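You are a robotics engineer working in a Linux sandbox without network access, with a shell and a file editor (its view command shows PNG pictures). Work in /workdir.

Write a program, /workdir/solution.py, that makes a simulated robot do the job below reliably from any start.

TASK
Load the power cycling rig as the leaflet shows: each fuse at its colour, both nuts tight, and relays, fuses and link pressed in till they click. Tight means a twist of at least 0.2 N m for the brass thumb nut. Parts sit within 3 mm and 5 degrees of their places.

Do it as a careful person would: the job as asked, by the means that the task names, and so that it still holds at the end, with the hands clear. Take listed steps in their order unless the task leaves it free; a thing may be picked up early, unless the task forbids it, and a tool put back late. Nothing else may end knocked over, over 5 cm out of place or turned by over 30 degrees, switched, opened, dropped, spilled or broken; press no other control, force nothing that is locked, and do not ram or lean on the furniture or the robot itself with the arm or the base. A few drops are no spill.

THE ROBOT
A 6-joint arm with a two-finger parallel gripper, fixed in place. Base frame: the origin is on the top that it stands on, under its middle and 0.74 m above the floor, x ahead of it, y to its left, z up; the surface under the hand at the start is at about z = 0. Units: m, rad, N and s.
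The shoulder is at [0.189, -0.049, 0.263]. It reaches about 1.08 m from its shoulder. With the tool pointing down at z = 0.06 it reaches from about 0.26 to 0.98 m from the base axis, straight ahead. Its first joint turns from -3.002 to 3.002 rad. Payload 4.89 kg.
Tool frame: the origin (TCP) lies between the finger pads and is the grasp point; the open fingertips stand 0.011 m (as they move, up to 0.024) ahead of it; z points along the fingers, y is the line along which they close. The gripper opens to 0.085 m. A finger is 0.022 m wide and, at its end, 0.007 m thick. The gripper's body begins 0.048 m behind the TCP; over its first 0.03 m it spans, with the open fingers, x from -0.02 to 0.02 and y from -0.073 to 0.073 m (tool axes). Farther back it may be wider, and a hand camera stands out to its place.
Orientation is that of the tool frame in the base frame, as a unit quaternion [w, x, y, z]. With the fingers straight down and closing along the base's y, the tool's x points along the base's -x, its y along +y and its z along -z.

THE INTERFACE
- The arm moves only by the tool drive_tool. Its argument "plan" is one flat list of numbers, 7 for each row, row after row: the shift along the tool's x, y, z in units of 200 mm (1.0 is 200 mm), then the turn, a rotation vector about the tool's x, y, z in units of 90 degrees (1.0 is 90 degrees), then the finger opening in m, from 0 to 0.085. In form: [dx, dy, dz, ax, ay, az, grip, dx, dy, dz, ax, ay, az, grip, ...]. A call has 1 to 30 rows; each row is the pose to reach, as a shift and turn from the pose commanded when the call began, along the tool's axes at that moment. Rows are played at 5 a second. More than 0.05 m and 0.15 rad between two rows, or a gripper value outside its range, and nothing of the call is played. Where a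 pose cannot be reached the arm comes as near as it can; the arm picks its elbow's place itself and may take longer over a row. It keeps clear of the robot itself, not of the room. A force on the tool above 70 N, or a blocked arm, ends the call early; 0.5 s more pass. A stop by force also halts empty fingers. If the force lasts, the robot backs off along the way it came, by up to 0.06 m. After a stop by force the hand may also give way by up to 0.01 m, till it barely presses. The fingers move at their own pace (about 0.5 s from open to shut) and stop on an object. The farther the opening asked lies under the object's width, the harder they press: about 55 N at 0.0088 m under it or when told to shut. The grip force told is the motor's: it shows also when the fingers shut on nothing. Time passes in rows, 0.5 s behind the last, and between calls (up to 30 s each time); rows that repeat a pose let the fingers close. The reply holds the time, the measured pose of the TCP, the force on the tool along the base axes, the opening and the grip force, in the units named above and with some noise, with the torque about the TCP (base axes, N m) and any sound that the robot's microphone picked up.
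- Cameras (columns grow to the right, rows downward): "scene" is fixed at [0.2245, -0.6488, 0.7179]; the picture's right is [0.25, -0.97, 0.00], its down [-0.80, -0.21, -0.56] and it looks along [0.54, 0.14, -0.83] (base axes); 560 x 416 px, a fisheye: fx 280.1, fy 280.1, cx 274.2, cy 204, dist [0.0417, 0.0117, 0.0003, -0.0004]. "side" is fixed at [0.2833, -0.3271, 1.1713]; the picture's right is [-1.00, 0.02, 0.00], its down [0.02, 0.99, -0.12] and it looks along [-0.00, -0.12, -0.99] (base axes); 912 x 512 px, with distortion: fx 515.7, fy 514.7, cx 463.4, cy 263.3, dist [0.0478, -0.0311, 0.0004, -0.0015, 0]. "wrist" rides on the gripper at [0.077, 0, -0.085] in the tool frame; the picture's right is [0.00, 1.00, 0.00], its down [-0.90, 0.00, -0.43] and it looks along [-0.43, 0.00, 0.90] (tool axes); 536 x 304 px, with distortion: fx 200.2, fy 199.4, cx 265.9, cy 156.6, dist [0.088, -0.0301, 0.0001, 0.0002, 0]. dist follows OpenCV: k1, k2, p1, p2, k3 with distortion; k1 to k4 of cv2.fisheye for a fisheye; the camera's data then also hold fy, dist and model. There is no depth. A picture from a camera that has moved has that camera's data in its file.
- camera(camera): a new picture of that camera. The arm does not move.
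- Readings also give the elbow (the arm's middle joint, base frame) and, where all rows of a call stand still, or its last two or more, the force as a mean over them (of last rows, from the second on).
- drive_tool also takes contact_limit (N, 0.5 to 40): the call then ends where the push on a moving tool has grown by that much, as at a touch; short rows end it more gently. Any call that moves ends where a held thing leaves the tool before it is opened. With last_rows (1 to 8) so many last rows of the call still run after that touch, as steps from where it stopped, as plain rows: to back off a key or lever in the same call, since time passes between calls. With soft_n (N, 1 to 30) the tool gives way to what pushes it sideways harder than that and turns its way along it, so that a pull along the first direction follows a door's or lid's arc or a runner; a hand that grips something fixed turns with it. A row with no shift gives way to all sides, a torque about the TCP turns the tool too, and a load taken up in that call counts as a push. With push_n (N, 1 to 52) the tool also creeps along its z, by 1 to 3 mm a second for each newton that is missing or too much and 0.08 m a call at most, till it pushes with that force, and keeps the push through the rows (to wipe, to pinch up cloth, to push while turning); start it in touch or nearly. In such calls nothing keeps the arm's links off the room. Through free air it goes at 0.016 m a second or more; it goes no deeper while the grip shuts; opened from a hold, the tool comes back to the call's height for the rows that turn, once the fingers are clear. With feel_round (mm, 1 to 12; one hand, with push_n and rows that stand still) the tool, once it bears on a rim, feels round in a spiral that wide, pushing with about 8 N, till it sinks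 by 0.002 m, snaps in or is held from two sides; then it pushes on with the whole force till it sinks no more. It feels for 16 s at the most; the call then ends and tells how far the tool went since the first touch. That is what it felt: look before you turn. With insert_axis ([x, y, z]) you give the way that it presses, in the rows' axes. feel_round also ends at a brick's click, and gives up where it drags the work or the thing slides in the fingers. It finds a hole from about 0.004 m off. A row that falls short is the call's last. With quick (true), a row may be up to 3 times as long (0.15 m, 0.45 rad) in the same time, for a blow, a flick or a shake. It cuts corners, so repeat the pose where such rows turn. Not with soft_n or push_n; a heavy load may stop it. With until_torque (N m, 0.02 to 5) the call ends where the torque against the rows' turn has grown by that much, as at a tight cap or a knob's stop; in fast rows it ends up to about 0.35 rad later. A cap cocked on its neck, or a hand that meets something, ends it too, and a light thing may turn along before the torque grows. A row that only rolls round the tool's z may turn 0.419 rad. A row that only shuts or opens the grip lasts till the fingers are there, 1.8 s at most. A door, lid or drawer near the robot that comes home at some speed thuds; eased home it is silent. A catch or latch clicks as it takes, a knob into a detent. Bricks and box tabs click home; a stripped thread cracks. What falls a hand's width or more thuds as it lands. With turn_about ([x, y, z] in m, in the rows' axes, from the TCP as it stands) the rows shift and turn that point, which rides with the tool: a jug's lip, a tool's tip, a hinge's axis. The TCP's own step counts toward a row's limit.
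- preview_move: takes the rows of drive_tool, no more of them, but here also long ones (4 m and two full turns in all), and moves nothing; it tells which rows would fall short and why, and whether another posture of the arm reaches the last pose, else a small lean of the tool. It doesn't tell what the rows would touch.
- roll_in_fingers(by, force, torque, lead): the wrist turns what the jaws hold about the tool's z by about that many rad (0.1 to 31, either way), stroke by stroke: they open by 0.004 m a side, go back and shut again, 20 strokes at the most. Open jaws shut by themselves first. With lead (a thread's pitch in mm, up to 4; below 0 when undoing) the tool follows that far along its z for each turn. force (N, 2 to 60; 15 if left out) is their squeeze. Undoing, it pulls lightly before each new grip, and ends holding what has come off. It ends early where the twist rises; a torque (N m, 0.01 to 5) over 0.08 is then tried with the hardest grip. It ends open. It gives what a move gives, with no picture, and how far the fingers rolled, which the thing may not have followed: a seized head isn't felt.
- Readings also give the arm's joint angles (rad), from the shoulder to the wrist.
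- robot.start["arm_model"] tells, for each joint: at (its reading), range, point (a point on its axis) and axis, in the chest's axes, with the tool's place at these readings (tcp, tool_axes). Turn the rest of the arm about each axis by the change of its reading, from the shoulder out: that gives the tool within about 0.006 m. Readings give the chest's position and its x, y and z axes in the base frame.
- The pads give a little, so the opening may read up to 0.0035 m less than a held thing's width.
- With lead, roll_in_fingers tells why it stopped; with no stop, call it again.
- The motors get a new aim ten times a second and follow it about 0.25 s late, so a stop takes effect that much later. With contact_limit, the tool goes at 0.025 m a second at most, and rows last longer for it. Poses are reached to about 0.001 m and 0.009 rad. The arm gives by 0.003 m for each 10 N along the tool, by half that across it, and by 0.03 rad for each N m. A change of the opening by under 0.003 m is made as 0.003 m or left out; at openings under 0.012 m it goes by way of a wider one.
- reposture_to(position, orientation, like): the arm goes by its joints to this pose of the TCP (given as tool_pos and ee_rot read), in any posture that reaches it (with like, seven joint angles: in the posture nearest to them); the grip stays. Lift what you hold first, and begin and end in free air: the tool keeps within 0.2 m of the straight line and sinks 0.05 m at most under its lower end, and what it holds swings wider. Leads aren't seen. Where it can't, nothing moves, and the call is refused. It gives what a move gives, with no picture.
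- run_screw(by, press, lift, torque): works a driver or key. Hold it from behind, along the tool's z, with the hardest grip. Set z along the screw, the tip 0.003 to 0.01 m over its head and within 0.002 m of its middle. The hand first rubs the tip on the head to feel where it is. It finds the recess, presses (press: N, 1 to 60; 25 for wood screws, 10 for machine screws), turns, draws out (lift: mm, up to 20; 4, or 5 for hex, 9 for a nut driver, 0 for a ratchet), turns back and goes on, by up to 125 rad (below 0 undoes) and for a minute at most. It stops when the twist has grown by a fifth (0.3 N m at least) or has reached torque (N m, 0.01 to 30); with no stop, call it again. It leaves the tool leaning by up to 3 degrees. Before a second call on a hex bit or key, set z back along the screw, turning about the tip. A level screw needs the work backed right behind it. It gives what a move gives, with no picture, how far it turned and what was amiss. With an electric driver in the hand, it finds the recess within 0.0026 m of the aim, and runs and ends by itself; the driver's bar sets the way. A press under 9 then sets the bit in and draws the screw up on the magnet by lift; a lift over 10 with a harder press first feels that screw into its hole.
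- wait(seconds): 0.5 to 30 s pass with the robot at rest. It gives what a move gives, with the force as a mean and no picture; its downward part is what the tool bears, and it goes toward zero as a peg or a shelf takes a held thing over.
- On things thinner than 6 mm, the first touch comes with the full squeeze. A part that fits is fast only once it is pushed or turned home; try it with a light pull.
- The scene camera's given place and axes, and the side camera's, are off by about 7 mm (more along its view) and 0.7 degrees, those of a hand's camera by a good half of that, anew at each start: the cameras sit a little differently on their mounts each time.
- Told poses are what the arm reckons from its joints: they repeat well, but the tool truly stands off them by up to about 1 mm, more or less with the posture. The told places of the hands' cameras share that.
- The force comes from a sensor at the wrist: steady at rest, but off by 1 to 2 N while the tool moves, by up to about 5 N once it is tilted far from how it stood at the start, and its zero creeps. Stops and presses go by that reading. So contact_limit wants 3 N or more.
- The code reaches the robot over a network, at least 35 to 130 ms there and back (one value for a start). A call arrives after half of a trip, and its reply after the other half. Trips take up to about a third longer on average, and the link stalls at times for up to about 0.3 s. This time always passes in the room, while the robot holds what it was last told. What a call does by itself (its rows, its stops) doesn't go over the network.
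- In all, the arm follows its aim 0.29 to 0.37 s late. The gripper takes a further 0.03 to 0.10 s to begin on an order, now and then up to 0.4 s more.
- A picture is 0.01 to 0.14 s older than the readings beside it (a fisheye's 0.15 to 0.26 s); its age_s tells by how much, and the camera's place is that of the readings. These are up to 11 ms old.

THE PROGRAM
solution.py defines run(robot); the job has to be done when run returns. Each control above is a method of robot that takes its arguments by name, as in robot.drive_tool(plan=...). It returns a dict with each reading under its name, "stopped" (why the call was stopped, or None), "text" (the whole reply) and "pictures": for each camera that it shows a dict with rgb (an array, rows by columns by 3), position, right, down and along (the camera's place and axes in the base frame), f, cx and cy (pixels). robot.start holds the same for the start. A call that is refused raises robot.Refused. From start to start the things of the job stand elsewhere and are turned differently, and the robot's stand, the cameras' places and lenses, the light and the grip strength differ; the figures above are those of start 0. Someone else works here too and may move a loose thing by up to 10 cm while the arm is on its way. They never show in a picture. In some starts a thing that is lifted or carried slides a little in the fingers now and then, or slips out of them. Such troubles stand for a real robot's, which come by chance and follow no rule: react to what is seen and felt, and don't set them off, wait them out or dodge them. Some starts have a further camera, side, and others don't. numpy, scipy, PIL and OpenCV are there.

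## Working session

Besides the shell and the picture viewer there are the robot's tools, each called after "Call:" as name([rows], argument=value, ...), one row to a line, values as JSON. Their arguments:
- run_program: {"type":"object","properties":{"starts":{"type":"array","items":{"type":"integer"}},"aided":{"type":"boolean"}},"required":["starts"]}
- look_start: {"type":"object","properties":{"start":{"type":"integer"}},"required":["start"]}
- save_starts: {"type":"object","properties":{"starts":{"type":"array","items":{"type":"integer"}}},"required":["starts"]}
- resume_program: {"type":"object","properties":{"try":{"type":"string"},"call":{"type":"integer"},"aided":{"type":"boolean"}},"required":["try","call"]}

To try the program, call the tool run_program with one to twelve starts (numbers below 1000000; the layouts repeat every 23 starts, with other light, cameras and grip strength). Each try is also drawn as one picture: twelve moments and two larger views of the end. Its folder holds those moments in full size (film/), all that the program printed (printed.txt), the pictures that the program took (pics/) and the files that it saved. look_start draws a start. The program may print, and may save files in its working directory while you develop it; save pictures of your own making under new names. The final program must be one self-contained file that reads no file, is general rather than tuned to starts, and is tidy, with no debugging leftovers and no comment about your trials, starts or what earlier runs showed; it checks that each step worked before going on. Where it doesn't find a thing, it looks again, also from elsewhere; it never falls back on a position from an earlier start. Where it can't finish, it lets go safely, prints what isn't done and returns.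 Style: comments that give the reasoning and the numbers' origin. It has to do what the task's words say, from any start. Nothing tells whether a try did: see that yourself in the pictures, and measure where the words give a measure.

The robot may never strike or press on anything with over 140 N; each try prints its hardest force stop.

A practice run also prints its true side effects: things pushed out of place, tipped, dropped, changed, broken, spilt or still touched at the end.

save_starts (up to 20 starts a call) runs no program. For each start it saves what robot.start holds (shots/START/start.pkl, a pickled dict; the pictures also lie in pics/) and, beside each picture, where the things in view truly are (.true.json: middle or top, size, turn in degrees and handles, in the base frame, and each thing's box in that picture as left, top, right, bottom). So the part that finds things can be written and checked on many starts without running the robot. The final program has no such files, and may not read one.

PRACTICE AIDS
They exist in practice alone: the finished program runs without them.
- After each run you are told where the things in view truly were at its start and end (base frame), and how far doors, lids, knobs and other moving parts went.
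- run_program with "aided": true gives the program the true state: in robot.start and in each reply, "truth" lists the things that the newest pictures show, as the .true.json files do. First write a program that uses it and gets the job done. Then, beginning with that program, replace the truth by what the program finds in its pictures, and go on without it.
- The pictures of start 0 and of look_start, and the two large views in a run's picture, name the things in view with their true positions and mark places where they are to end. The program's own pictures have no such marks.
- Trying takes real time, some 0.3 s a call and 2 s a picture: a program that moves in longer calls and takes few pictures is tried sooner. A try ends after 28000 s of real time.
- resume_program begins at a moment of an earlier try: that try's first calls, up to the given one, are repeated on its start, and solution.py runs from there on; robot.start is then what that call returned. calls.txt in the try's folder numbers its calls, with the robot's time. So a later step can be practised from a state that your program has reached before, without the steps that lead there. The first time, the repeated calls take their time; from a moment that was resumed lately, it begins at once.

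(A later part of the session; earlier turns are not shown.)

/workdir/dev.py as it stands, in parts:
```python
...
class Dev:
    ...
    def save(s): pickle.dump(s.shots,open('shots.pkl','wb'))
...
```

View /workdir/v/a.png

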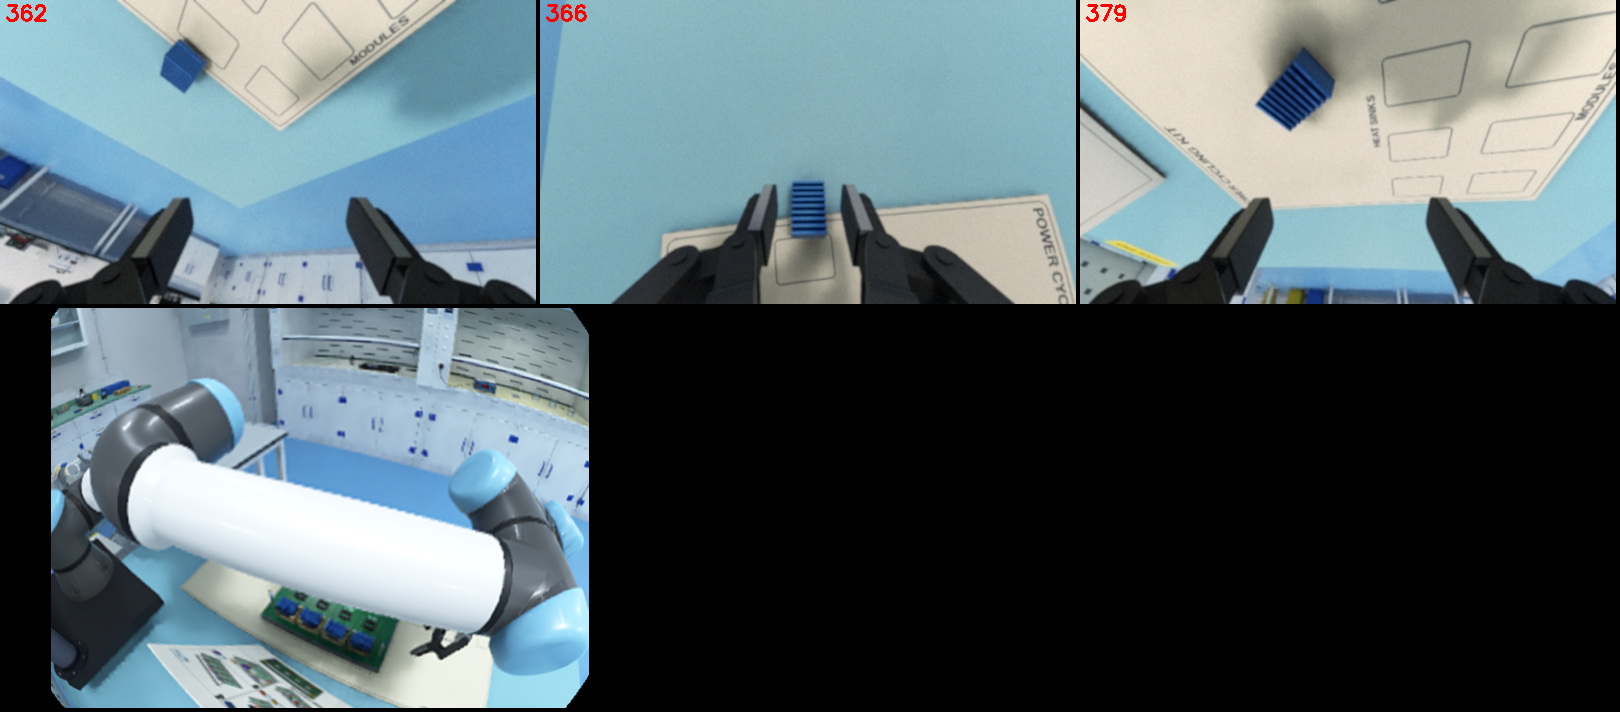

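```bash
cd /workdir; ls; cmp solution.py good_024.py && echo same; wc -l solution.py; ls runs | tail -30
```

```text
__pycache__
ba0.py
build.py
cal0.pkl
cal13.pkl
cal15.pkl
cal23.pkl
cal24.pkl
cal25.pkl
cal26.pkl
cal27.pkl
cal28.pkl
cal29.pkl
cal30.pkl
cal31.pkl
cal32.pkl
cal33.pkl
cal34.pkl
cal35.pkl
cal37.pkl
cal5.pkl
calls.py
dev.py
devrun.py
e0.npy
e0t.npy
e1.py
e2.py
e3.py
e4.py
e5.py
ed.py
exp.py
fake.py
final.py
geo.py
good_024.py
grip0.py
kin0.py
lib0.py
main.py
mon.sh
mon.txt
mont.py
o1.txt
o2.txt
only.json
orth.py
paints.pkl
pics
rec.py
rect.py
runs
shots
show.sh
solution.py
src
src_022
src_023
src_024
src_v1
start0
t1.py
t10.py
t11.py
t12.py
t13.py
t14.py
t15.py
t16.py
t17.py
t18.py
t19.py
t2.py
t20.py
t21.py
t22.py
t23.py
t24.py
t25.py
t26.py
t27.py
t28.py
t29.py
t3.py
t30.py
t31.py
t32.py
t33.py
t34.py
t35.py
t36.py
t37.py
t4.py
t40.py
t41.py
t42.py
t43.py
t44.py
t45.py
t46.py
t47.py
t48.py
t49.py
t5.py
t50.py
t51.py
t52.py
t53.py
t54.py
t55.py
t56.py
t57.py
t58.py
t59.py
t6.py
t60.py
t61.py
t62.py
t63.py
t7.py
t8.py
t9.py
v
wrapper.py
same
1925 solution.py
022_start53
022_start54
022_start55
022_start56
022_start57
022_start58
023_start59
023_start60
023_start61
023_start62
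023_start63
023_start64
023_start65
023_start66
023_start69
023_start70
023_start71
023_start74
024_start100
024_start101
024_start103
024_start104
024_start82
024_start85
024_start88
024_start89
024_start90
024_start93
024_start97
024_start99
```

```bash
cd /workdir; ls runs/024_start82 runs/024_start82/film; ls runs/024_start82/pics | tail -8; cat runs/024_start82/printed.txt | tail; python3 -c "
from PIL import Image
import glob
print(Image.open('runs/024_start82/film.png').size)
for f in sorted(glob.glob('runs/024_start82/film/*')): print(f, Image.open(f).size)
"
```

```text
runs/024_start82:
calls.txt
film
film.png
pics
printed.txt
solution.py

runs/024_start82/film:
00_0s.png
01_37s.png
02_112s.png
03_159s.png
04_225s.png
05_315s.png
06_487s.png
07_706s.png
08_920s.png
09_1087s.png
10_1337s.png
11_1529s.png
974_wrist.json
974_wrist.png
988_wrist.json
988_wrist.png
991_wrist.json
991_wrist.png
994_wrist.json
994_wrist.png
Setback: channel 1's relay doesn't go in.
The rig is loaded.
(1280, 1000)
runs/024_start82/film/00_0s.png (640, 400)
runs/024_start82/film/01_37s.png (640, 400)
runs/024_start82/film/02_112s.png (640, 400)
runs/024_start82/film/03_159s.png (640, 400)
runs/024_start82/film/04_225s.png (640, 400)
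runs/024_start82/film/05_315s.png (640, 400)
runs/024_start82/film/06_487s.png (640, 400)
runs/024_start82/film/07_706s.png (640, 400)
runs/024_start82/film/08_920s.png (640, 400)
runs/024_start82/film/09_1087s.png (640, 400)
runs/024_start82/film/10_1337s.png (640, 400)
runs/024_start82/film/11_1529s.png (640, 400)
```

```bash
cd /workdir; cat src/80_job.py
```

```text
# ---------------------------------------------------------------- the job

MOST_SETBACKS, MOST_MOVES = 14, 90  # the 20 parts take some 35 moves and checks if all goes well
NUT_PITCH, NUT_TRAVEL = 1.0 * MM, 5.9 * MM  # from where the thread begins down to the bar
NUT_TWIST = 0.3  # N m; half as much again as "tight" asks for
# Each try at a place: where the part is aimed (mm), and the trust that it is still held as it was taken.
# The lead-ins catch it from about 1.5 mm off.
TRIES = (((0, 0), 1), ((0, 0), 0.35), ((1, 1), 1), ((-1, -1), 1), ((1, -1), 0.6), ((-1, 1), 0.6))
OVERTRAVEL = 0.012  # how far beyond a part's seat the hand may have to be told to go, since the arm gives


def sits(frame, place):
    """Whether a part at this pose in the rig's frame is in its place. A nut may be anywhere on its thread.

    Height and tilt tell that: a part that has sunk to its seat is held to half a millimetre on all sides."""
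    off, upright = frame[:3, 3] - place.frame[:3, 3], (frame @ place.kind.twins)[:, 2, 2].max()
    lowest = -4 * MM - NUT_TRAVEL * (place.kind is NUT)
    return np.hypot(*off[:2]) < 4 * MM and lowest < off[2] < 2.2 * MM and upright > np.cos(6 * DEG)


class Job:
    def __init__(self, robot):
        self.arm = Arm(robot)
        self.bench = Bench(self.arm)
        self.steps = []
        self.held = None  # the part in the fingers, in the tool's frame
        self.filled = {}  # the part in each place, by the place's name
        self.checked = set()  # the places in which their part has been seen since
        self.tight = False
        self.moves_aside = 0  # since a part last went in, or a setback

    # ---- choosing

    def shaken(self, worth):
        """After setbacks the choice is partly left to chance, so that the same mistake isn't made again."""
        return worth + self.bench.random.normal(0, min(self.bench.setbacks, 4))

    def moves_for(self, part, place):
        """The moves that bring a part nearer to its place, best first: straight there, or by way of the mat.

        Without a place it is only to be got out of the way."""
        bench, solids = self.bench, self.bench.solids(without=part)

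        def helpful(move):
            return not place or any(then.grasp["worth"] > 9 for then in
                                    fitting_moves(Part(part.kind, move.goal), place, bench.rig, solids))
        if place:
            direct = fitting_moves(part, place, bench.rig, solids)
            yield from sorted(direct, key=lambda move: -self.shaken(move.grasp["worth"]))[:6]
        kind, ways = part.kind, taking_ways(part, solids, bench.random)
        spots = list(itertools.islice(bench.free_spots(part.frame[:3, 3], solids), 3))
        while some_ways := list(itertools.islice(ways, 3)):
            others = []
            for (start, grasps), spot in itertools.product(some_ways, spots):
                moves = putting_moves(kind, kind.rests, start, grasps, spot, solids)
                yield from itertools.islice(filter(helpful, moves), 2)
                # What lies upside down needs two quarter turns.
                yield from [move for move in moves if move.goal[2, 2] > part.frame[2, 2] + 0.7][:1]
                # What leans may have to be set down leaning, to settle by itself.
                others += moves[:1] or putting_moves(kind, [start[:3, :3]], start, grasps, spot, solids)[:1]
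            yield from others  # in the open it can be taken in more ways

    def easiest(self, places):
        """The loose part that is best to take for one of the places. One that lies on the rig goes first."""
        def ease(part):
            place = next(place for place in places if place.kind is part.kind)
            moves = fitting_moves(part, place, self.bench.rig, self.bench.solids(without=part))
            on_rig = Solids([(self.bench.rig, BOARD)]).distance(part.frame[:3, 3] * [1, 1, 0] + UP * 0.02) < 0
            return self.shaken(moves[0].grasp["worth"] if moves else 0) + 50 * on_rig
        parts = []
        for kind, count in collections.Counter(place.kind for place in places).items():
            # If more are known than there are, those that fitted worst are ghosts.
            known = [part for part in self.bench.loose if part.kind is kind]
            parts += sorted(known, key=lambda part: -part.merit)[:count]
        if not parts:
            raise Trouble(f"no part was found for {places[0].name}")
        return max(parts, key=ease)

    # ---- handling

    def take(self, part, move, views):
        """Takes a part up. False if the arm has no way there or on to where the move ends."""
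        arm, bench, grasp = self.arm, self.bench, move.grasp
        tool, seat, others = move.start @ grasp["tool"], move.goal @ grasp["tool"], bench.solids(without=part)
        held = Part(part.kind, inverse(grasp["tool"]))
        onward = (shifted(tool, UP * HOVER), shifted(seat, UP * HOVER), grasp["width"], others, held.group)
        arm.grip = grasp["width"] + 2 * grasp["play"]
        if not (next(routes(*onward), None) and arm.travel(backed_off(tool), bench.solids(), then=[tool])
                and arm.way(*onward, then=[shifted(seat, -UP * OVERTRAVEL)])):
            return False
        # A last picture tells whether it has been moved meanwhile, and sharpens its place.
        view, near = bench.painted(arm.look()), others.near(part.frame[:3, 3], 0.2)
        barely = (0.3 * MM,) * 3 + (DEG,) * 3
        still = fitted_part(part.kind, part.frame, [view], near, spread=barely, reaches=(1.5, 1.5))
        note("pregrasp", part.merit, still.merit)
        if still.merit < 0.45:
            raise Trouble(f"the {part.kind.name} isn't where it was")
        frame = fit_edges(part.kind, part.frame, views + [view] * 2, near, reaches=(2, 1.5, 1.5))[0]
        tool = frame @ inverse(part.frame) @ tool
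        arm.slide(backed_off(tool, 0.022))
        arm.slide(tool, contact_limit=6)
        if arm.stopped and arm.tool[2, 3] > tool[2, 3] + 1.5 * MM:
            raise Trouble(f"the fingers met something beside the {part.kind.name}")
        held.frame = inverse(arm.tool) @ tool @ held.frame
        held.frame[1, 3] = inverse(grasp["tool"])[1, 3]  # the closing pads bring it to the middle
        arm.set_grip(0)
        note("grip", grasp["width"], arm.opening, arm.force)
        # The pads give by up to 3.5 mm; a part taken askew is wider than it is square.
        if not -4 * MM < arm.opening - grasp["width"] < max(1.5 * MM, 2 * grasp["play"] - 10 * MM):
            raise Trouble(f"the fingers didn't close on the {part.kind.name}")
        self.held = held
        bench.loose.remove(part)
        arm.slide(shifted(arm.tool, UP * HOVER))
        return True

    def carry_over(self, goal, height):
        """Brings the held part to a height above a goal. False if the arm has no way."""
        seat = goal @ inverse(self.held.frame)
        return self.arm.travel(shifted(seat, UP * height), self.bench.solids(), self.held.group,
                               then=[shifted(seat, -UP * OVERTRAVEL)])

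    def let_go(self, play):
        """Opens the fingers and draws back. Returns the part, in the base frame."""
        arm = self.arm
        part, self.held = Part(self.held.kind, arm.tool @ self.held.frame), None
        arm.set_grip(min(arm.opening + 2 * play + 1.5 * MM, FULL_OPENING))
        arm.slide(backed_off(arm.tool))
        return part

    def put_down(self, goal):
        """Sets the held part on the mat, by touch, since it may have slid in the fingers. False if there's no way."""
        if not self.carry_over(goal, 0.03):
            return False
        self.arm.slide(shifted(self.arm.tool, -UP * 0.038), contact_limit=4)
        self.bench.loose.append(self.let_go(5 * MM))
        return True

    def put_aside(self):
        """Sets the held part down on any free spot; at need it may topple, or the fingertips may touch first."""
        arm, kind, solids = self.arm, self.held.kind, self.bench.solids()
        spots = list(self.bench.free_spots(arm.tool[:3, 3], solids))
        for rests, deeper, spot in itertools.product((kind.rests, LYING), (0, 0.004, 0.008), spots):
            held = shifted(self.held.frame, UP * deeper)
            grasps = np.array([(inverse(held), arm.opening, 0, 0, 0)], GRASP)
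            for move in putting_moves(kind, rests, None, grasps, spot, solids)[:4]:
                if self.put_down(move.goal @ inverse(held) @ self.held.frame):
                    return
        raise Trouble(f"the {kind.name} can't be put down")

    def sight_rig(self, held=()):
        """A view from over the rig, which updates its pose. Where fingers and glare hide too much, it steps back."""
        arm, bench = self.arm, self.bench
        view, here = arm.look(), arm.tool
        back = tool_facing(apply(bench.rig, VIAS.mean(0)), here[:3, :3], 0.21)
        if not bench.follow(view) and arm.travel(back, bench.solids(), held):
            if not (bench.follow(arm.look()) and arm.travel(here, bench.solids(), held)):
                raise Trouble("the rig isn't where it was")
        return view

    def insert(self, place, goal):
        """Lowers the held part into its place, pushes it home and lets go."""
        arm, bench, in_rig, taken = self.arm, self.bench, inverse(self.bench.rig) @ goal, self.held
        if not self.carry_over(goal, place.depth + 0.025):
            raise Trouble(f"the arm has no way to carry the {taken.kind.name}")
        for aim, trust in TRIES:
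            # One picture shows both the part in the fingers and the board, so the camera's errors cancel.
            view = self.sight_rig(self.held.group)
            self.held = held_part(taken, view, trust)
            note("hover", self.held.merit, (self.held.frame - taken.frame)[:3, 3] / MM,
                 rotvec_of(self.held.frame[:3, :3] @ taken.frame[:3, :3].T) / DEG, keep=(taken, self.held, in_rig, view))
            seat = bench.rig @ shifted(in_rig, np.r_[aim, 0] * MM) @ inverse(self.held.frame)
            if hand_clearance(seat[None], arm.opening, bench.solids(), MM)[0] < -2.5 * MM:
                raise Trouble(f"the {taken.kind.name} has slid too far in the fingers")
            arm.slide(shifted(seat, UP * (place.depth + 0.008)))
            short = arm.bear_down(shifted(seat, -UP * 0.008), place.push) - seat[2, 3]
            note("pressed", short / MM, arm.heard)
            # On a rim it stays 5 mm short or more. It may seem to go deeper, having slid in the fingers.
            if arm.clicked or place.push < CLICKING and -6 * MM < short < 3 * MM:
                self.let_go(LETTING_GO)
                self.fill(place)
                return
            arm.slide(shifted(seat, UP * (place.depth + 0.025)))
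            if short < 1.5 * MM:
                break  # it has given way in the fingers, and has to be taken anew
        raise Trouble(f"{place.name} doesn't go in")

    def fill(self, place):
        self.filled[place.name] = Part(place.kind, place.frame)
        self.bench.setbacks = self.moves_aside = 0
        self.bench.fitted.append(self.filled[place.name])

    def run_nut(self, place, height):
        """Turns a nut down until it is tight or has sunk to a height. Returns whether it is tight."""
        arm, bench, nut = self.arm, self.bench, self.filled[place.name]
        arm.grip = NUT.size[0] + 0.010
        # The fingertips stay 4 mm above the nut's underside, clear of the bar.
        middle = nut.frame[:3, 3] + UP * (fingertip(arm.grip) - NUT.size[2] / 2 + 4 * MM)
        tools = [pose(middle, facing_down(yaw)) for yaw in np.arange(4) * 90 * DEG]
        for tool in sorted(tools, key=lambda tool: abs(joints(bench.rig @ tool)[0][5])):
            if arm.travel(shifted(bench.rig @ tool, UP * 0.03), bench.solids(), then=[bench.rig @ tool]):
                break
        else:
            raise Trouble(f"the arm has no way to {place.name}")
        self.sight_rig()
        tool, seated, tight = bench.rig @ tool, place.frame[2, 3] - NUT_TRAVEL, False
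        arm.slide(shifted(tool, UP * 0.02))
        arm.slide(tool, contact_limit=6)
        while not tight and nut.frame[2, 3] > height + 0.05 * MM:
            rolled, tight = arm.roll(min(12, 2 * np.pi * (nut.frame[2, 3] - height) / NUT_PITCH))
            sunk = UP * NUT_PITCH * max(rolled, 0.1) / (2 * np.pi)
            tool = shifted(tool, -sunk * (nut.frame[2, 3] > seated))
            nut.frame = shifted(nut.frame, -sunk)
            note("rolled", rolled, tight, nut.frame[2, 3] / MM, (arm.tool - tool)[:3, 3] / MM, arm.stopped, arm.heard)
            arm.slide(pose(tool[:3, 3], turn(swing(arm.tool[:3, 2], -UP)) @ arm.tool[:3, :3]))
        arm.slide(shifted(arm.tool, UP * HOVER))
        return tight

    def tighten(self, first, second):
        """One nut alone would lever the bar's other end up, so the first waits just above the bar for the second."""
        seated = first.frame[2, 3] - NUT_TRAVEL
        self.checked -= {first.name, second.name}
        self.run_nut(first, seated + 0.8 * MM)
        for place in (second, first, second):
            if not self.run_nut(place, seated - 3 * MM):
                raise Trouble(f"{place.name} turns without getting tight")
        self.tight = True

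    # ---- the steps

    def move(self, part, place, views):
        """Makes the best move that the arm can for a part. False if there's none."""
        move = next((move for move in self.moves_for(part, place) if self.take(part, move, views)), None)
        if move is None:
            return False
        note("move", move.place and move.place.name, move.grasp["worth"], lean_of(move.start @ move.grasp["tool"]) / DEG,
             lean_of(move.goal @ move.grasp["tool"]) / DEG)
        if move.place:
            self.insert(place, move.goal)
            return True
        if not self.put_down(move.goal):
            self.put_aside()
        self.moves_aside += 1
        if self.moves_aside > 4:
            raise Trouble(f"moving the {part.kind.name} about doesn't help")
        return True

    def advance(self, places):
        """One move towards filling one of the places."""
        bench = self.bench
        part, views = bench.look_closely(self.easiest(places))
        note("close", part.kind.name, part.merit, apply(inverse(bench.rig), part.frame[:3, 3]) / MM,
             angle_between(part.frame[:3, 2], UP) / DEG, keep=(part, views))
        places = [place for place in places if place.kind is part.kind]
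        for place in places:
            if sits(inverse(bench.rig) @ part.frame, place):
                bench.loose.remove(part)
                self.fill(place)
                self.confirm(place, part)
                return
        if self.move(part, places[0], views):
            return
        # It is hemmed in, so a neighbour has to go first.
        gaps = {other: Solids([other.group]).distance(part.frame[:3, 3]) for other in bench.loose if other is not part}
        for other in sorted(gaps, key=gaps.get)[:3]:
            if gaps[other] < 0.06 and other in bench.loose:
                other, views = bench.look_closely(other)
                if self.move(other, None, views):
                    return
        raise Trouble(f"the hand can't take the {part.kind.name}")

    def confirm(self, place, seen):
        """Notes that a part was seen in its place, and for a nut how far down its thread."""
        self.checked.add(place.name)
        if place.kind is NUT:
            rise = (seen.frame - self.bench.rig @ place.frame)[2, 3]
            self.filled[place.name].frame = shifted(place.frame, UP * rise)
            if self.tight and rise > 2 * MM - NUT_TRAVEL:
                self.tight = False
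                raise Trouble(f"{place.name} isn't down on the bar")

    def inspect(self, places):
        """Looks at the parts in some places from three sides. One that isn't seen there counts as loose again."""
        bench = self.bench
        for _ in range(2):
            corners = np.concatenate([apply(place.frame, place.kind.corners) for place in places])
            views = bench.views_round(apply(bench.rig, corners))
            any(bench.follow(view) for view in views)
            for place in places:
                part, frame = self.filled[place.name], bench.rig @ place.frame
                rises = (1, -1.5, -4, -6) if place.kind is NUT else (0, 3, 6)  # mm; along the thread, or up to the rim
                guesses = [shifted(frame, UP * rise * MM) for rise in rises] + [frame @ pose(rotation=UPSIDE_DOWN)]
                seen = best_fit(part.kind, guesses, views, bench.solids(without=part))
                note("inspect", place.name, seen.merit, (seen.frame - frame)[:3, 3] / MM,
                     angle_between(seen.frame[:3, 2], UP) / DEG, keep=(seen, views))
                if seen.merit > 0.45 and sits(inverse(bench.rig) @ seen.frame, place):
                    self.confirm(place, seen)
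            places = [place for place in places if place.name not in self.checked]
            if not places:
                return
        for place in places:
            bench.fitted.remove(self.filled.pop(place.name))
            self.tight &= place.kind is not NUT
        raise Trouble(f"{places[0].name} isn't in its place")

    def free_hand(self):
        """Gets the hand empty and clear."""
        arm = self.arm
        if arm.empty:
            self.held = None
        if not self.held and arm.grip == 0:
            arm.set_grip(min(arm.opening + 0.008, FULL_OPENING))
        if arm.tool[2, 3] < 0.125:
            arm.slide(raised(arm.tool, min(0.13 - arm.tool[2, 3], 0.07)))
        if self.held:
            self.put_aside()

    def go_on(self):
        """Does the next thing that the leaflet asks for. False if there's nothing left."""
        for places in self.steps:
            empty = [place for place in places if place.name not in self.filled]
            unseen = [place for place in places if place.name in self.filled and place.name not in self.checked]
            if unseen and (self.bench.setbacks or not empty):
                self.inspect(unseen)
            elif empty:
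                self.advance(empty)
            elif places[0].kind is NUT and not self.tight:
                self.tighten(*places)
            else:
                continue
            return True
        return False

    def work(self):
        """Works through the steps. After any setback it empties the hand and looks at everything afresh."""
        setbacks, fresh = 0, False
        for _ in range(MOST_MOVES):
            try:
                if not fresh:
                    self.free_hand()
                    self.bench.look_round()
                    self.steps, fresh = leaflet_steps(self.bench.colours), True
                if not self.go_on():
                    return
            except (Trouble, self.arm.robot.Refused) as trouble:
                print(f"Setback: {trouble}.")
                note("TROUBLE", str(trouble), self.arm.stopped)
                setbacks, self.moves_aside, fresh = setbacks + 1, 0, False
                self.bench.setbacks += 1
                if setbacks > MOST_SETBACKS:
                    return
                # Until the bar holds them, the heat sinks are easily knocked off.
                if all(part.kind is not BAR for part in self.bench.fitted):
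                    self.checked -= {name for name, part in self.filled.items() if part.kind is SINK}

    def finish(self):
        """Leaves the hand empty and clear. If no free spot can be reached, a held part is set down where it is."""
        for last_resort in (False, False, True):
            try:
                if last_resort and self.held:
                    self.arm.slide(shifted(self.arm.tool, -UP * self.arm.tool[2, 3]), contact_limit=4)
                    self.let_go(LETTING_GO)
                return self.free_hand()
            except (Trouble, self.arm.robot.Refused) as trouble:
                print(f"Setback: {trouble}.")

    def left_undone(self):
        undone = [place.name for places in self.steps for place in places if place.name not in self.checked]
        return undone + ["tightening the nuts"] * (not self.tight) if self.steps else ["everything"]


def run(robot):
    job = Job(robot)
    job.work()
    job.finish()
    undone = job.left_undone()
    print("Not done: " + ", ".join(undone) + "." if undone else "The rig is loaded.")
```

View /workdir/runs/024_start82/film.png

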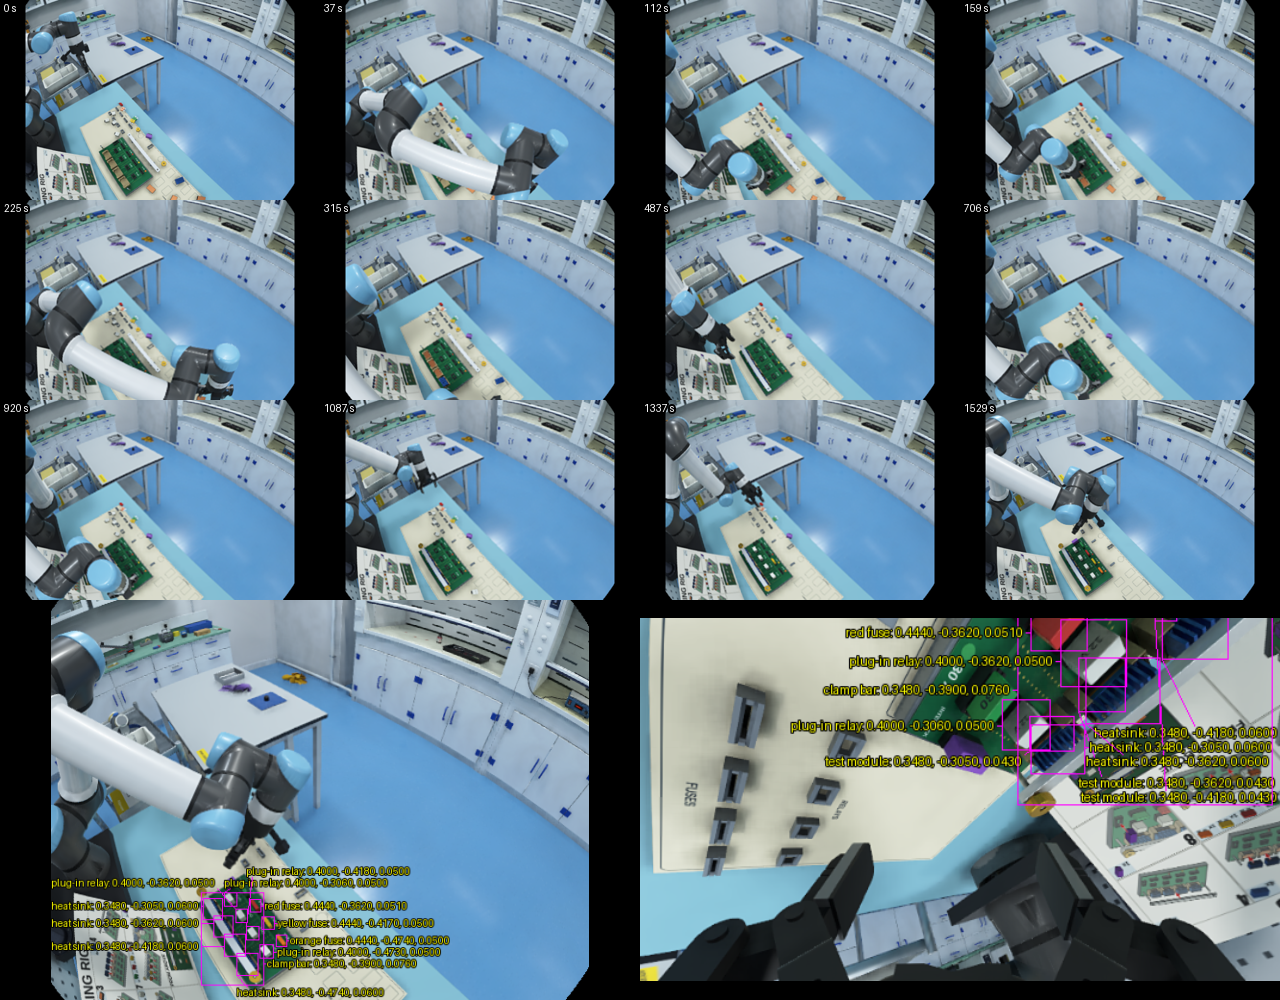

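```bash
cd /workdir; cat t63.py; cat t62.py; cat src/60_arm.py
```

```text
from dev import *
import json
from PIL import Image
run,a,b=sys.argv[1],int(sys.argv[2]),int(sys.argv[3]); rows=[[]]
for c in range(a,b+1):
    f=f'runs/{run}/pics/{c:03d}_wrist'
    if os.path.exists(f+'.png'):
        j=json.load(open(f+'.json')); T=pose(j['position'],axes_of(j))@inverse(CAMERA); im=np.array(Image.open(f+'.png').convert('RGB')); cv2.putText(im,str(c),(5,20),0,0.7,(255,0,0),2)
        print(c,T[:3,3].round(3),'lean',round(lean_of(T)/DEG),'joints',joints(T)[0].round(2))
        if len(rows[-1])==3: rows.append([])
        rows[-1].append(im)
for f in sys.argv[4:]: rows.append([np.array(Image.open(f'runs/{run}/film/{f}').convert('RGB'))])
stack(rows)
"""surveys in a run without notes: from the call pattern"""
import sys,json,os,numpy as np
from PIL import Image
def calls(run): return [(int(l.split()[0]),float(l.split()[1]),l.split()[3]) for l in open(f'/workdir/runs/{run}/calls.txt')]
def surveys(run):
    C=calls(run); s=''.join(c[2][0] if c[2]!='camera' else 'C' for c in C); import re
    return [(C[m.start()][0],C[m.end()-1][0]) for m in re.finditer(r'(p+d+C){13,}',s)],s
if __name__=='__main__':
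    for r in sys.argv[1:]:
        sv,s=surveys(r); print(r,sv)
        for a,b in sv[1:]: print('   ',a,s[max(a-45,0):a])
# ---------------------------------------------------------------- moving

class Trouble(Exception):
    """A step didn't go as planned; the caller looks again and tries anew."""


def back_clearance(tools, solids, cap):
    """Least gap between the solids and the back of the hand or the wrist's housings."""
    wrist = solids.distance(joints(tools)[1]).min(-1) - WRIST_RADIUS
    return np.minimum(solids.clearance(tools, BACK_OF_HAND, cap), wrist)


def hand_clearance(tools, opening, solids, cap, held=()):
    """Least gap between the solids and the hand, the wrist and the boxes it holds ((frame, boxes) in the tool).

    Fingers that move on the way are given by both their openings."""
    fingers = np.concatenate([hand_boxes(width) for width in np.unique(opening)])
    gaps = np.minimum(solids.clearance(tools, fingers, cap), back_clearance(tools, solids, cap))
    return np.minimum(gaps, solids.clearance(tools @ held[0], held[1], cap)) if held else gaps


def raised(tool, rise):
    """A pose higher up. A nearly stretched arm can rise only by coming nearer."""
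    stretched = joints(tool)[0][2] < 0.45
    return shifted(tool, rise * (UP - 0.5 * stretched * unit(tool[:3, 3] * [1, 1, 0])))


def routes(start, goal, opening, solids, held=()):
    """Lists of corner poses, lowest first, that lead clear of the solids and within the joints' ranges."""
    covered = Solids(solids.groups + [(pose(), BLANKET)])

    def sound(a, b, arc, things, margin):
        rows = rows_between(a, b, 0.02, 0.1, arc)
        turns = np.abs(np.diff(joints(np.concatenate([[a], rows]))[0], axis=0))
        return (joint_room(rows).min() > min(0, joint_room(a)) and turns.max() < 0.5
                and hand_clearance(rows, opening, things, 0.02, held).min() >= margin)

    def ways_up(tool):
        """The pose and those above it that it can reach, with a finger's breadth of room all round."""
        room = hand_clearance(tool[None], opening, solids, 0.02, held)[0]
        for rise in (0, 0.015, 0.035, 0.06, 0.10, 0.15, 0.22):
            top = raised(tool, rise)
            if rise and not sound(tool, top, False, solids, min(room - 1 * MM, 1 * MM)):
                return
            if hand_clearance(top[None], opening, covered, 0.02, held)[0] >= 0.012:
                yield rise, top

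    pairs = sorted(itertools.product(list(ways_up(start)), list(ways_up(goal))), key=lambda p: p[0][0] + p[1][0])
    for arc in (False, True):
        for (_, first), (_, second) in pairs:
            if sound(first, second, arc, covered, 0.012):
                yield [(first, False), (second, arc), (goal, False)]


class Arm:
    """Drives the robot by poses in the base frame and keeps its latest readings."""

    def __init__(self, robot):
        self.robot, self.grip, self.heard = robot, FULL_OPENING, ""
        self.read(robot.start)
        self.camera = Camera(robot.start["pictures"]["wrist"], self.tool)

    def read(self, reply):
        w, x, y, z = reply["ee_rot"]
        self.tool = self.aim = pose(reply["tool_pos"], Rotation.from_quat([x, y, z, w]).as_matrix())
        self.opening, self.stopped = reply["opening"], reply.get("stopped") or ""
        self.force = np.array(reply.get("mean force", reply["ft_force"]))
        self.reply = reply
        self.heard += str(reply.get("heard", ""))

    def plan(self, rows, start):
        plan, last = [], np.zeros(3)
        for step in inverse(start) @ np.array(rows):
            # Past half a turn the rotation vector has to grow on, not jump to the other way round.
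            rotvec = rotvec_of(step[:3, :3])
            last = min(rotvec, rotvec - 2 * np.pi * unit(rotvec), key=lambda way: np.linalg.norm(way - last))
            plan += [*step[:3, 3] / 0.2, *last / (90 * DEG), self.grip]
        return [float(value) for value in plan]

    def play(self, rows, **how):
        """Drives through the rows. The robot counts them from its commanded pose, of which `aim` is the estimate."""
        start, rows = self.aim, list(rows)
        while rows:
            # A call holds 30 rows, and its rotation vectors must stay under half a turn.
            count = next((k for k, row in enumerate(rows[:30])
                          if np.linalg.norm(rotvec_of(start[:3, :3].T @ row[:3, :3])) > 2.9), 30)
            self.read(self.robot.drive_tool(plan=self.plan(rows[:count], start), **how))
            if self.empty:
                raise Trouble("there is no part in the fingers")
            if "out of reach" in self.reply["text"]:
                raise Trouble("a pose was out of reach")
            if "passed its limit" in self.stopped or "blocked" in self.stopped:
                raise Trouble("the hand met something")
            if self.stopped:
                return
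            start, rows = rows[:count][-1], rows[count:]
        # The arm stops up to half a millimetre beside its command, to either side. A larger miss is the estimate's.
        miss = inverse(self.tool) @ start
        if np.linalg.norm(miss[:3, 3]) < 1.5 * MM:
            self.aim = nudged(self.tool, np.r_[miss[:3, 3], rotvec_of(miss[:3, :3])] / 2)

    @property
    def empty(self):
        """Whether the fingers, told to shut, have nothing between them; the thinnest part is 9 mm."""
        return self.grip == 0 and (self.opening < 0.004 or "left the tool" in self.stopped)

    def reaches(self, rows):
        """Whether the robot's own preview passes the rows; it knows where the arm would meet itself."""
        picked = [rows[k] for k in np.unique(np.linspace(0, len(rows) - 1, 30).round().astype(int))]
        try:
            return "every row is in reach" in self.robot.preview_move(plan=self.plan(picked, self.tool))["text"]
        except self.robot.Refused:
            return False

    def way(self, start, goal, opening, solids, held=(), then=()):
        """Quick rows through free air to a pose, or None; `then` are poses that must be in reach after it."""
        step, turn_step = (0.05, 0.25) if held else (0.10, 0.33)
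        for corners in itertools.islice(routes(start, goal, opening, solids, held), 0, 12, 4):
            rows = [start]
            for corner, arc in corners:
                # Quick rows cut corners, so each corner is given twice.
                if not np.allclose(corner, rows[-1]):
                    rows += [*rows_between(rows[-1], corner, step, turn_step, arc), corner]
            if self.reaches(rows[1:] + [goal, *then]):
                return rows[1:] + [goal]
        return None

    def travel(self, goal, solids, held=(), then=()):
        """Goes to a pose through free air. False if there's no way."""
        rows = self.way(self.tool, goal, (self.opening, self.opening if held else self.grip), solids, held, then)
        if rows:
            self.play(rows, quick=True)
        return bool(rows)

    def slide(self, goal, step=0.02, **how):
        """A short straight move."""
        self.play([*rows_between(self.aim, goal, step)] + [goal] * (0 if how else 1), **how)

    def bear_down(self, lowest, most):
        """From rest in free air, lowers the hand towards a pose and presses, up to `most` N; after a click, 20.

        The arm gives under load, and not straight along it; the side force of that would wedge the part. So the push
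        grows in stages, and the give is learnt and commanded against. Returns the height reached, and ends unloaded."""
        rest, self.heard = self.force, ""
        self.slide(lowest, contact_limit=5)
        give = np.eye(6, 3) * 0.3 * MM  # shift and turn for each newton, to begin with as told
        command, spot, force, borne = self.aim, lowest[:3, 3], np.zeros(3), 0
        for _ in range(20):
            # A hand that is led farther aside than a lead-in is wide has tipped the part, and would drag the rig.
            led_aside = np.linalg.norm((spot - lowest[:3, 3])[:2]) > 3.5 * MM
            if borne == 2 or led_aside or self.tool[2, 3] < lowest[2, 3] + MM:
                break
            more = min(most - force[2], 8)
            step = give[:, 2] * max(force[2] + more, 8)
            self.aim, command = command, pose(np.r_[spot[:2] - step[:2], command[2, 3] - give[2, 2] * more],
                                              turn(-step[3:]) @ lowest[:3, :3])
            self.play([command] * 3)
            force = self.force - rest
            given = np.r_[(self.tool - command)[:3, 3], rotvec_of(self.tool[:3, :3] @ command[:3, :3].T)]
            # Under some 5 N the readings tell little, nor do they where a socket pulls the plug in.
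            trust = (force[2] > 0) * force / (force @ force + 5 ** 2)
            give += np.outer(given - give @ force, trust)
            give[2, 2] = np.clip(give[2, 2], 0.12 * MM, 0.45 * MM)
            spot = spot + (self.tool[:3, 3] - spot) * (force @ trust)
            most = min(most, 20) if self.clicked else most  # the click may come some way above the seat
            borne = (borne + 1) * (force[2] > most - 3)
            note("stage", (self.tool - lowest)[:3, 3] / MM - [0, 0, 8], force, self.heard, give[:, 2] / MM * 10)
        height, self.aim = self.tool[2, 3], command
        self.play([self.tool] * 2)
        return height

    @property
    def clicked(self):
        return "snap" in self.heard

    def roll(self, angle):
        """Turns a nut in the fingers, following its thread. Returns how far, and whether it ended tight."""
        self.read(self.robot.roll_in_fingers(by=max(angle, 0.5), force=15, torque=NUT_TWIST, lead=NUT_PITCH / MM))
        self.grip = self.opening
        return self.reply.get("fingers rolled", 0), "rose to the torque" in self.stopped

        self.grip = opening
        self.play([self.aim] * 2)

    def look(self):
        picture = self.robot.camera(camera="wrist")["pictures"]["wrist"]
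        return View(self.camera, picture, self.tool[:3, 3], self.opening)
```

```bash
cd /workdir; cat > t64.py <<'EOF'
import sys,glob,os,re
from PIL import Image, ImageDraw
runs=sys.argv[1:]
W,H=536,304
out=Image.new('RGB',(W*3,H*len(runs)))
for i,r in enumerate(runs):
    fs=sorted(glob.glob(f'runs/{r}/pics/*_wrist.png'),key=lambda f:int(os.path.basename(f).split('_')[0]))[-3:]
    for k,f in enumerate(fs):
        im=Image.open(f).convert('RGB').resize((W,H)); ImageDraw.Draw(im).text((4,4),r+' '+os.path.basename(f),fill=(255,0,0)); out.paste(im,(k*W,i*H))
out.save('v/a.png')
EOF
python3 t64.py 024_start85 024_start88 024_start89 024_start90; cp v/a.png v/e1.png; python3 t64.py 024_start93 024_start97 024_start99 024_start100; cp v/a.png v/e2.png;  python3 t64.py 024_start101 024_start103 024_start104 024_start82; cp v/a.png v/e3.png
```

```text
(no output)
```

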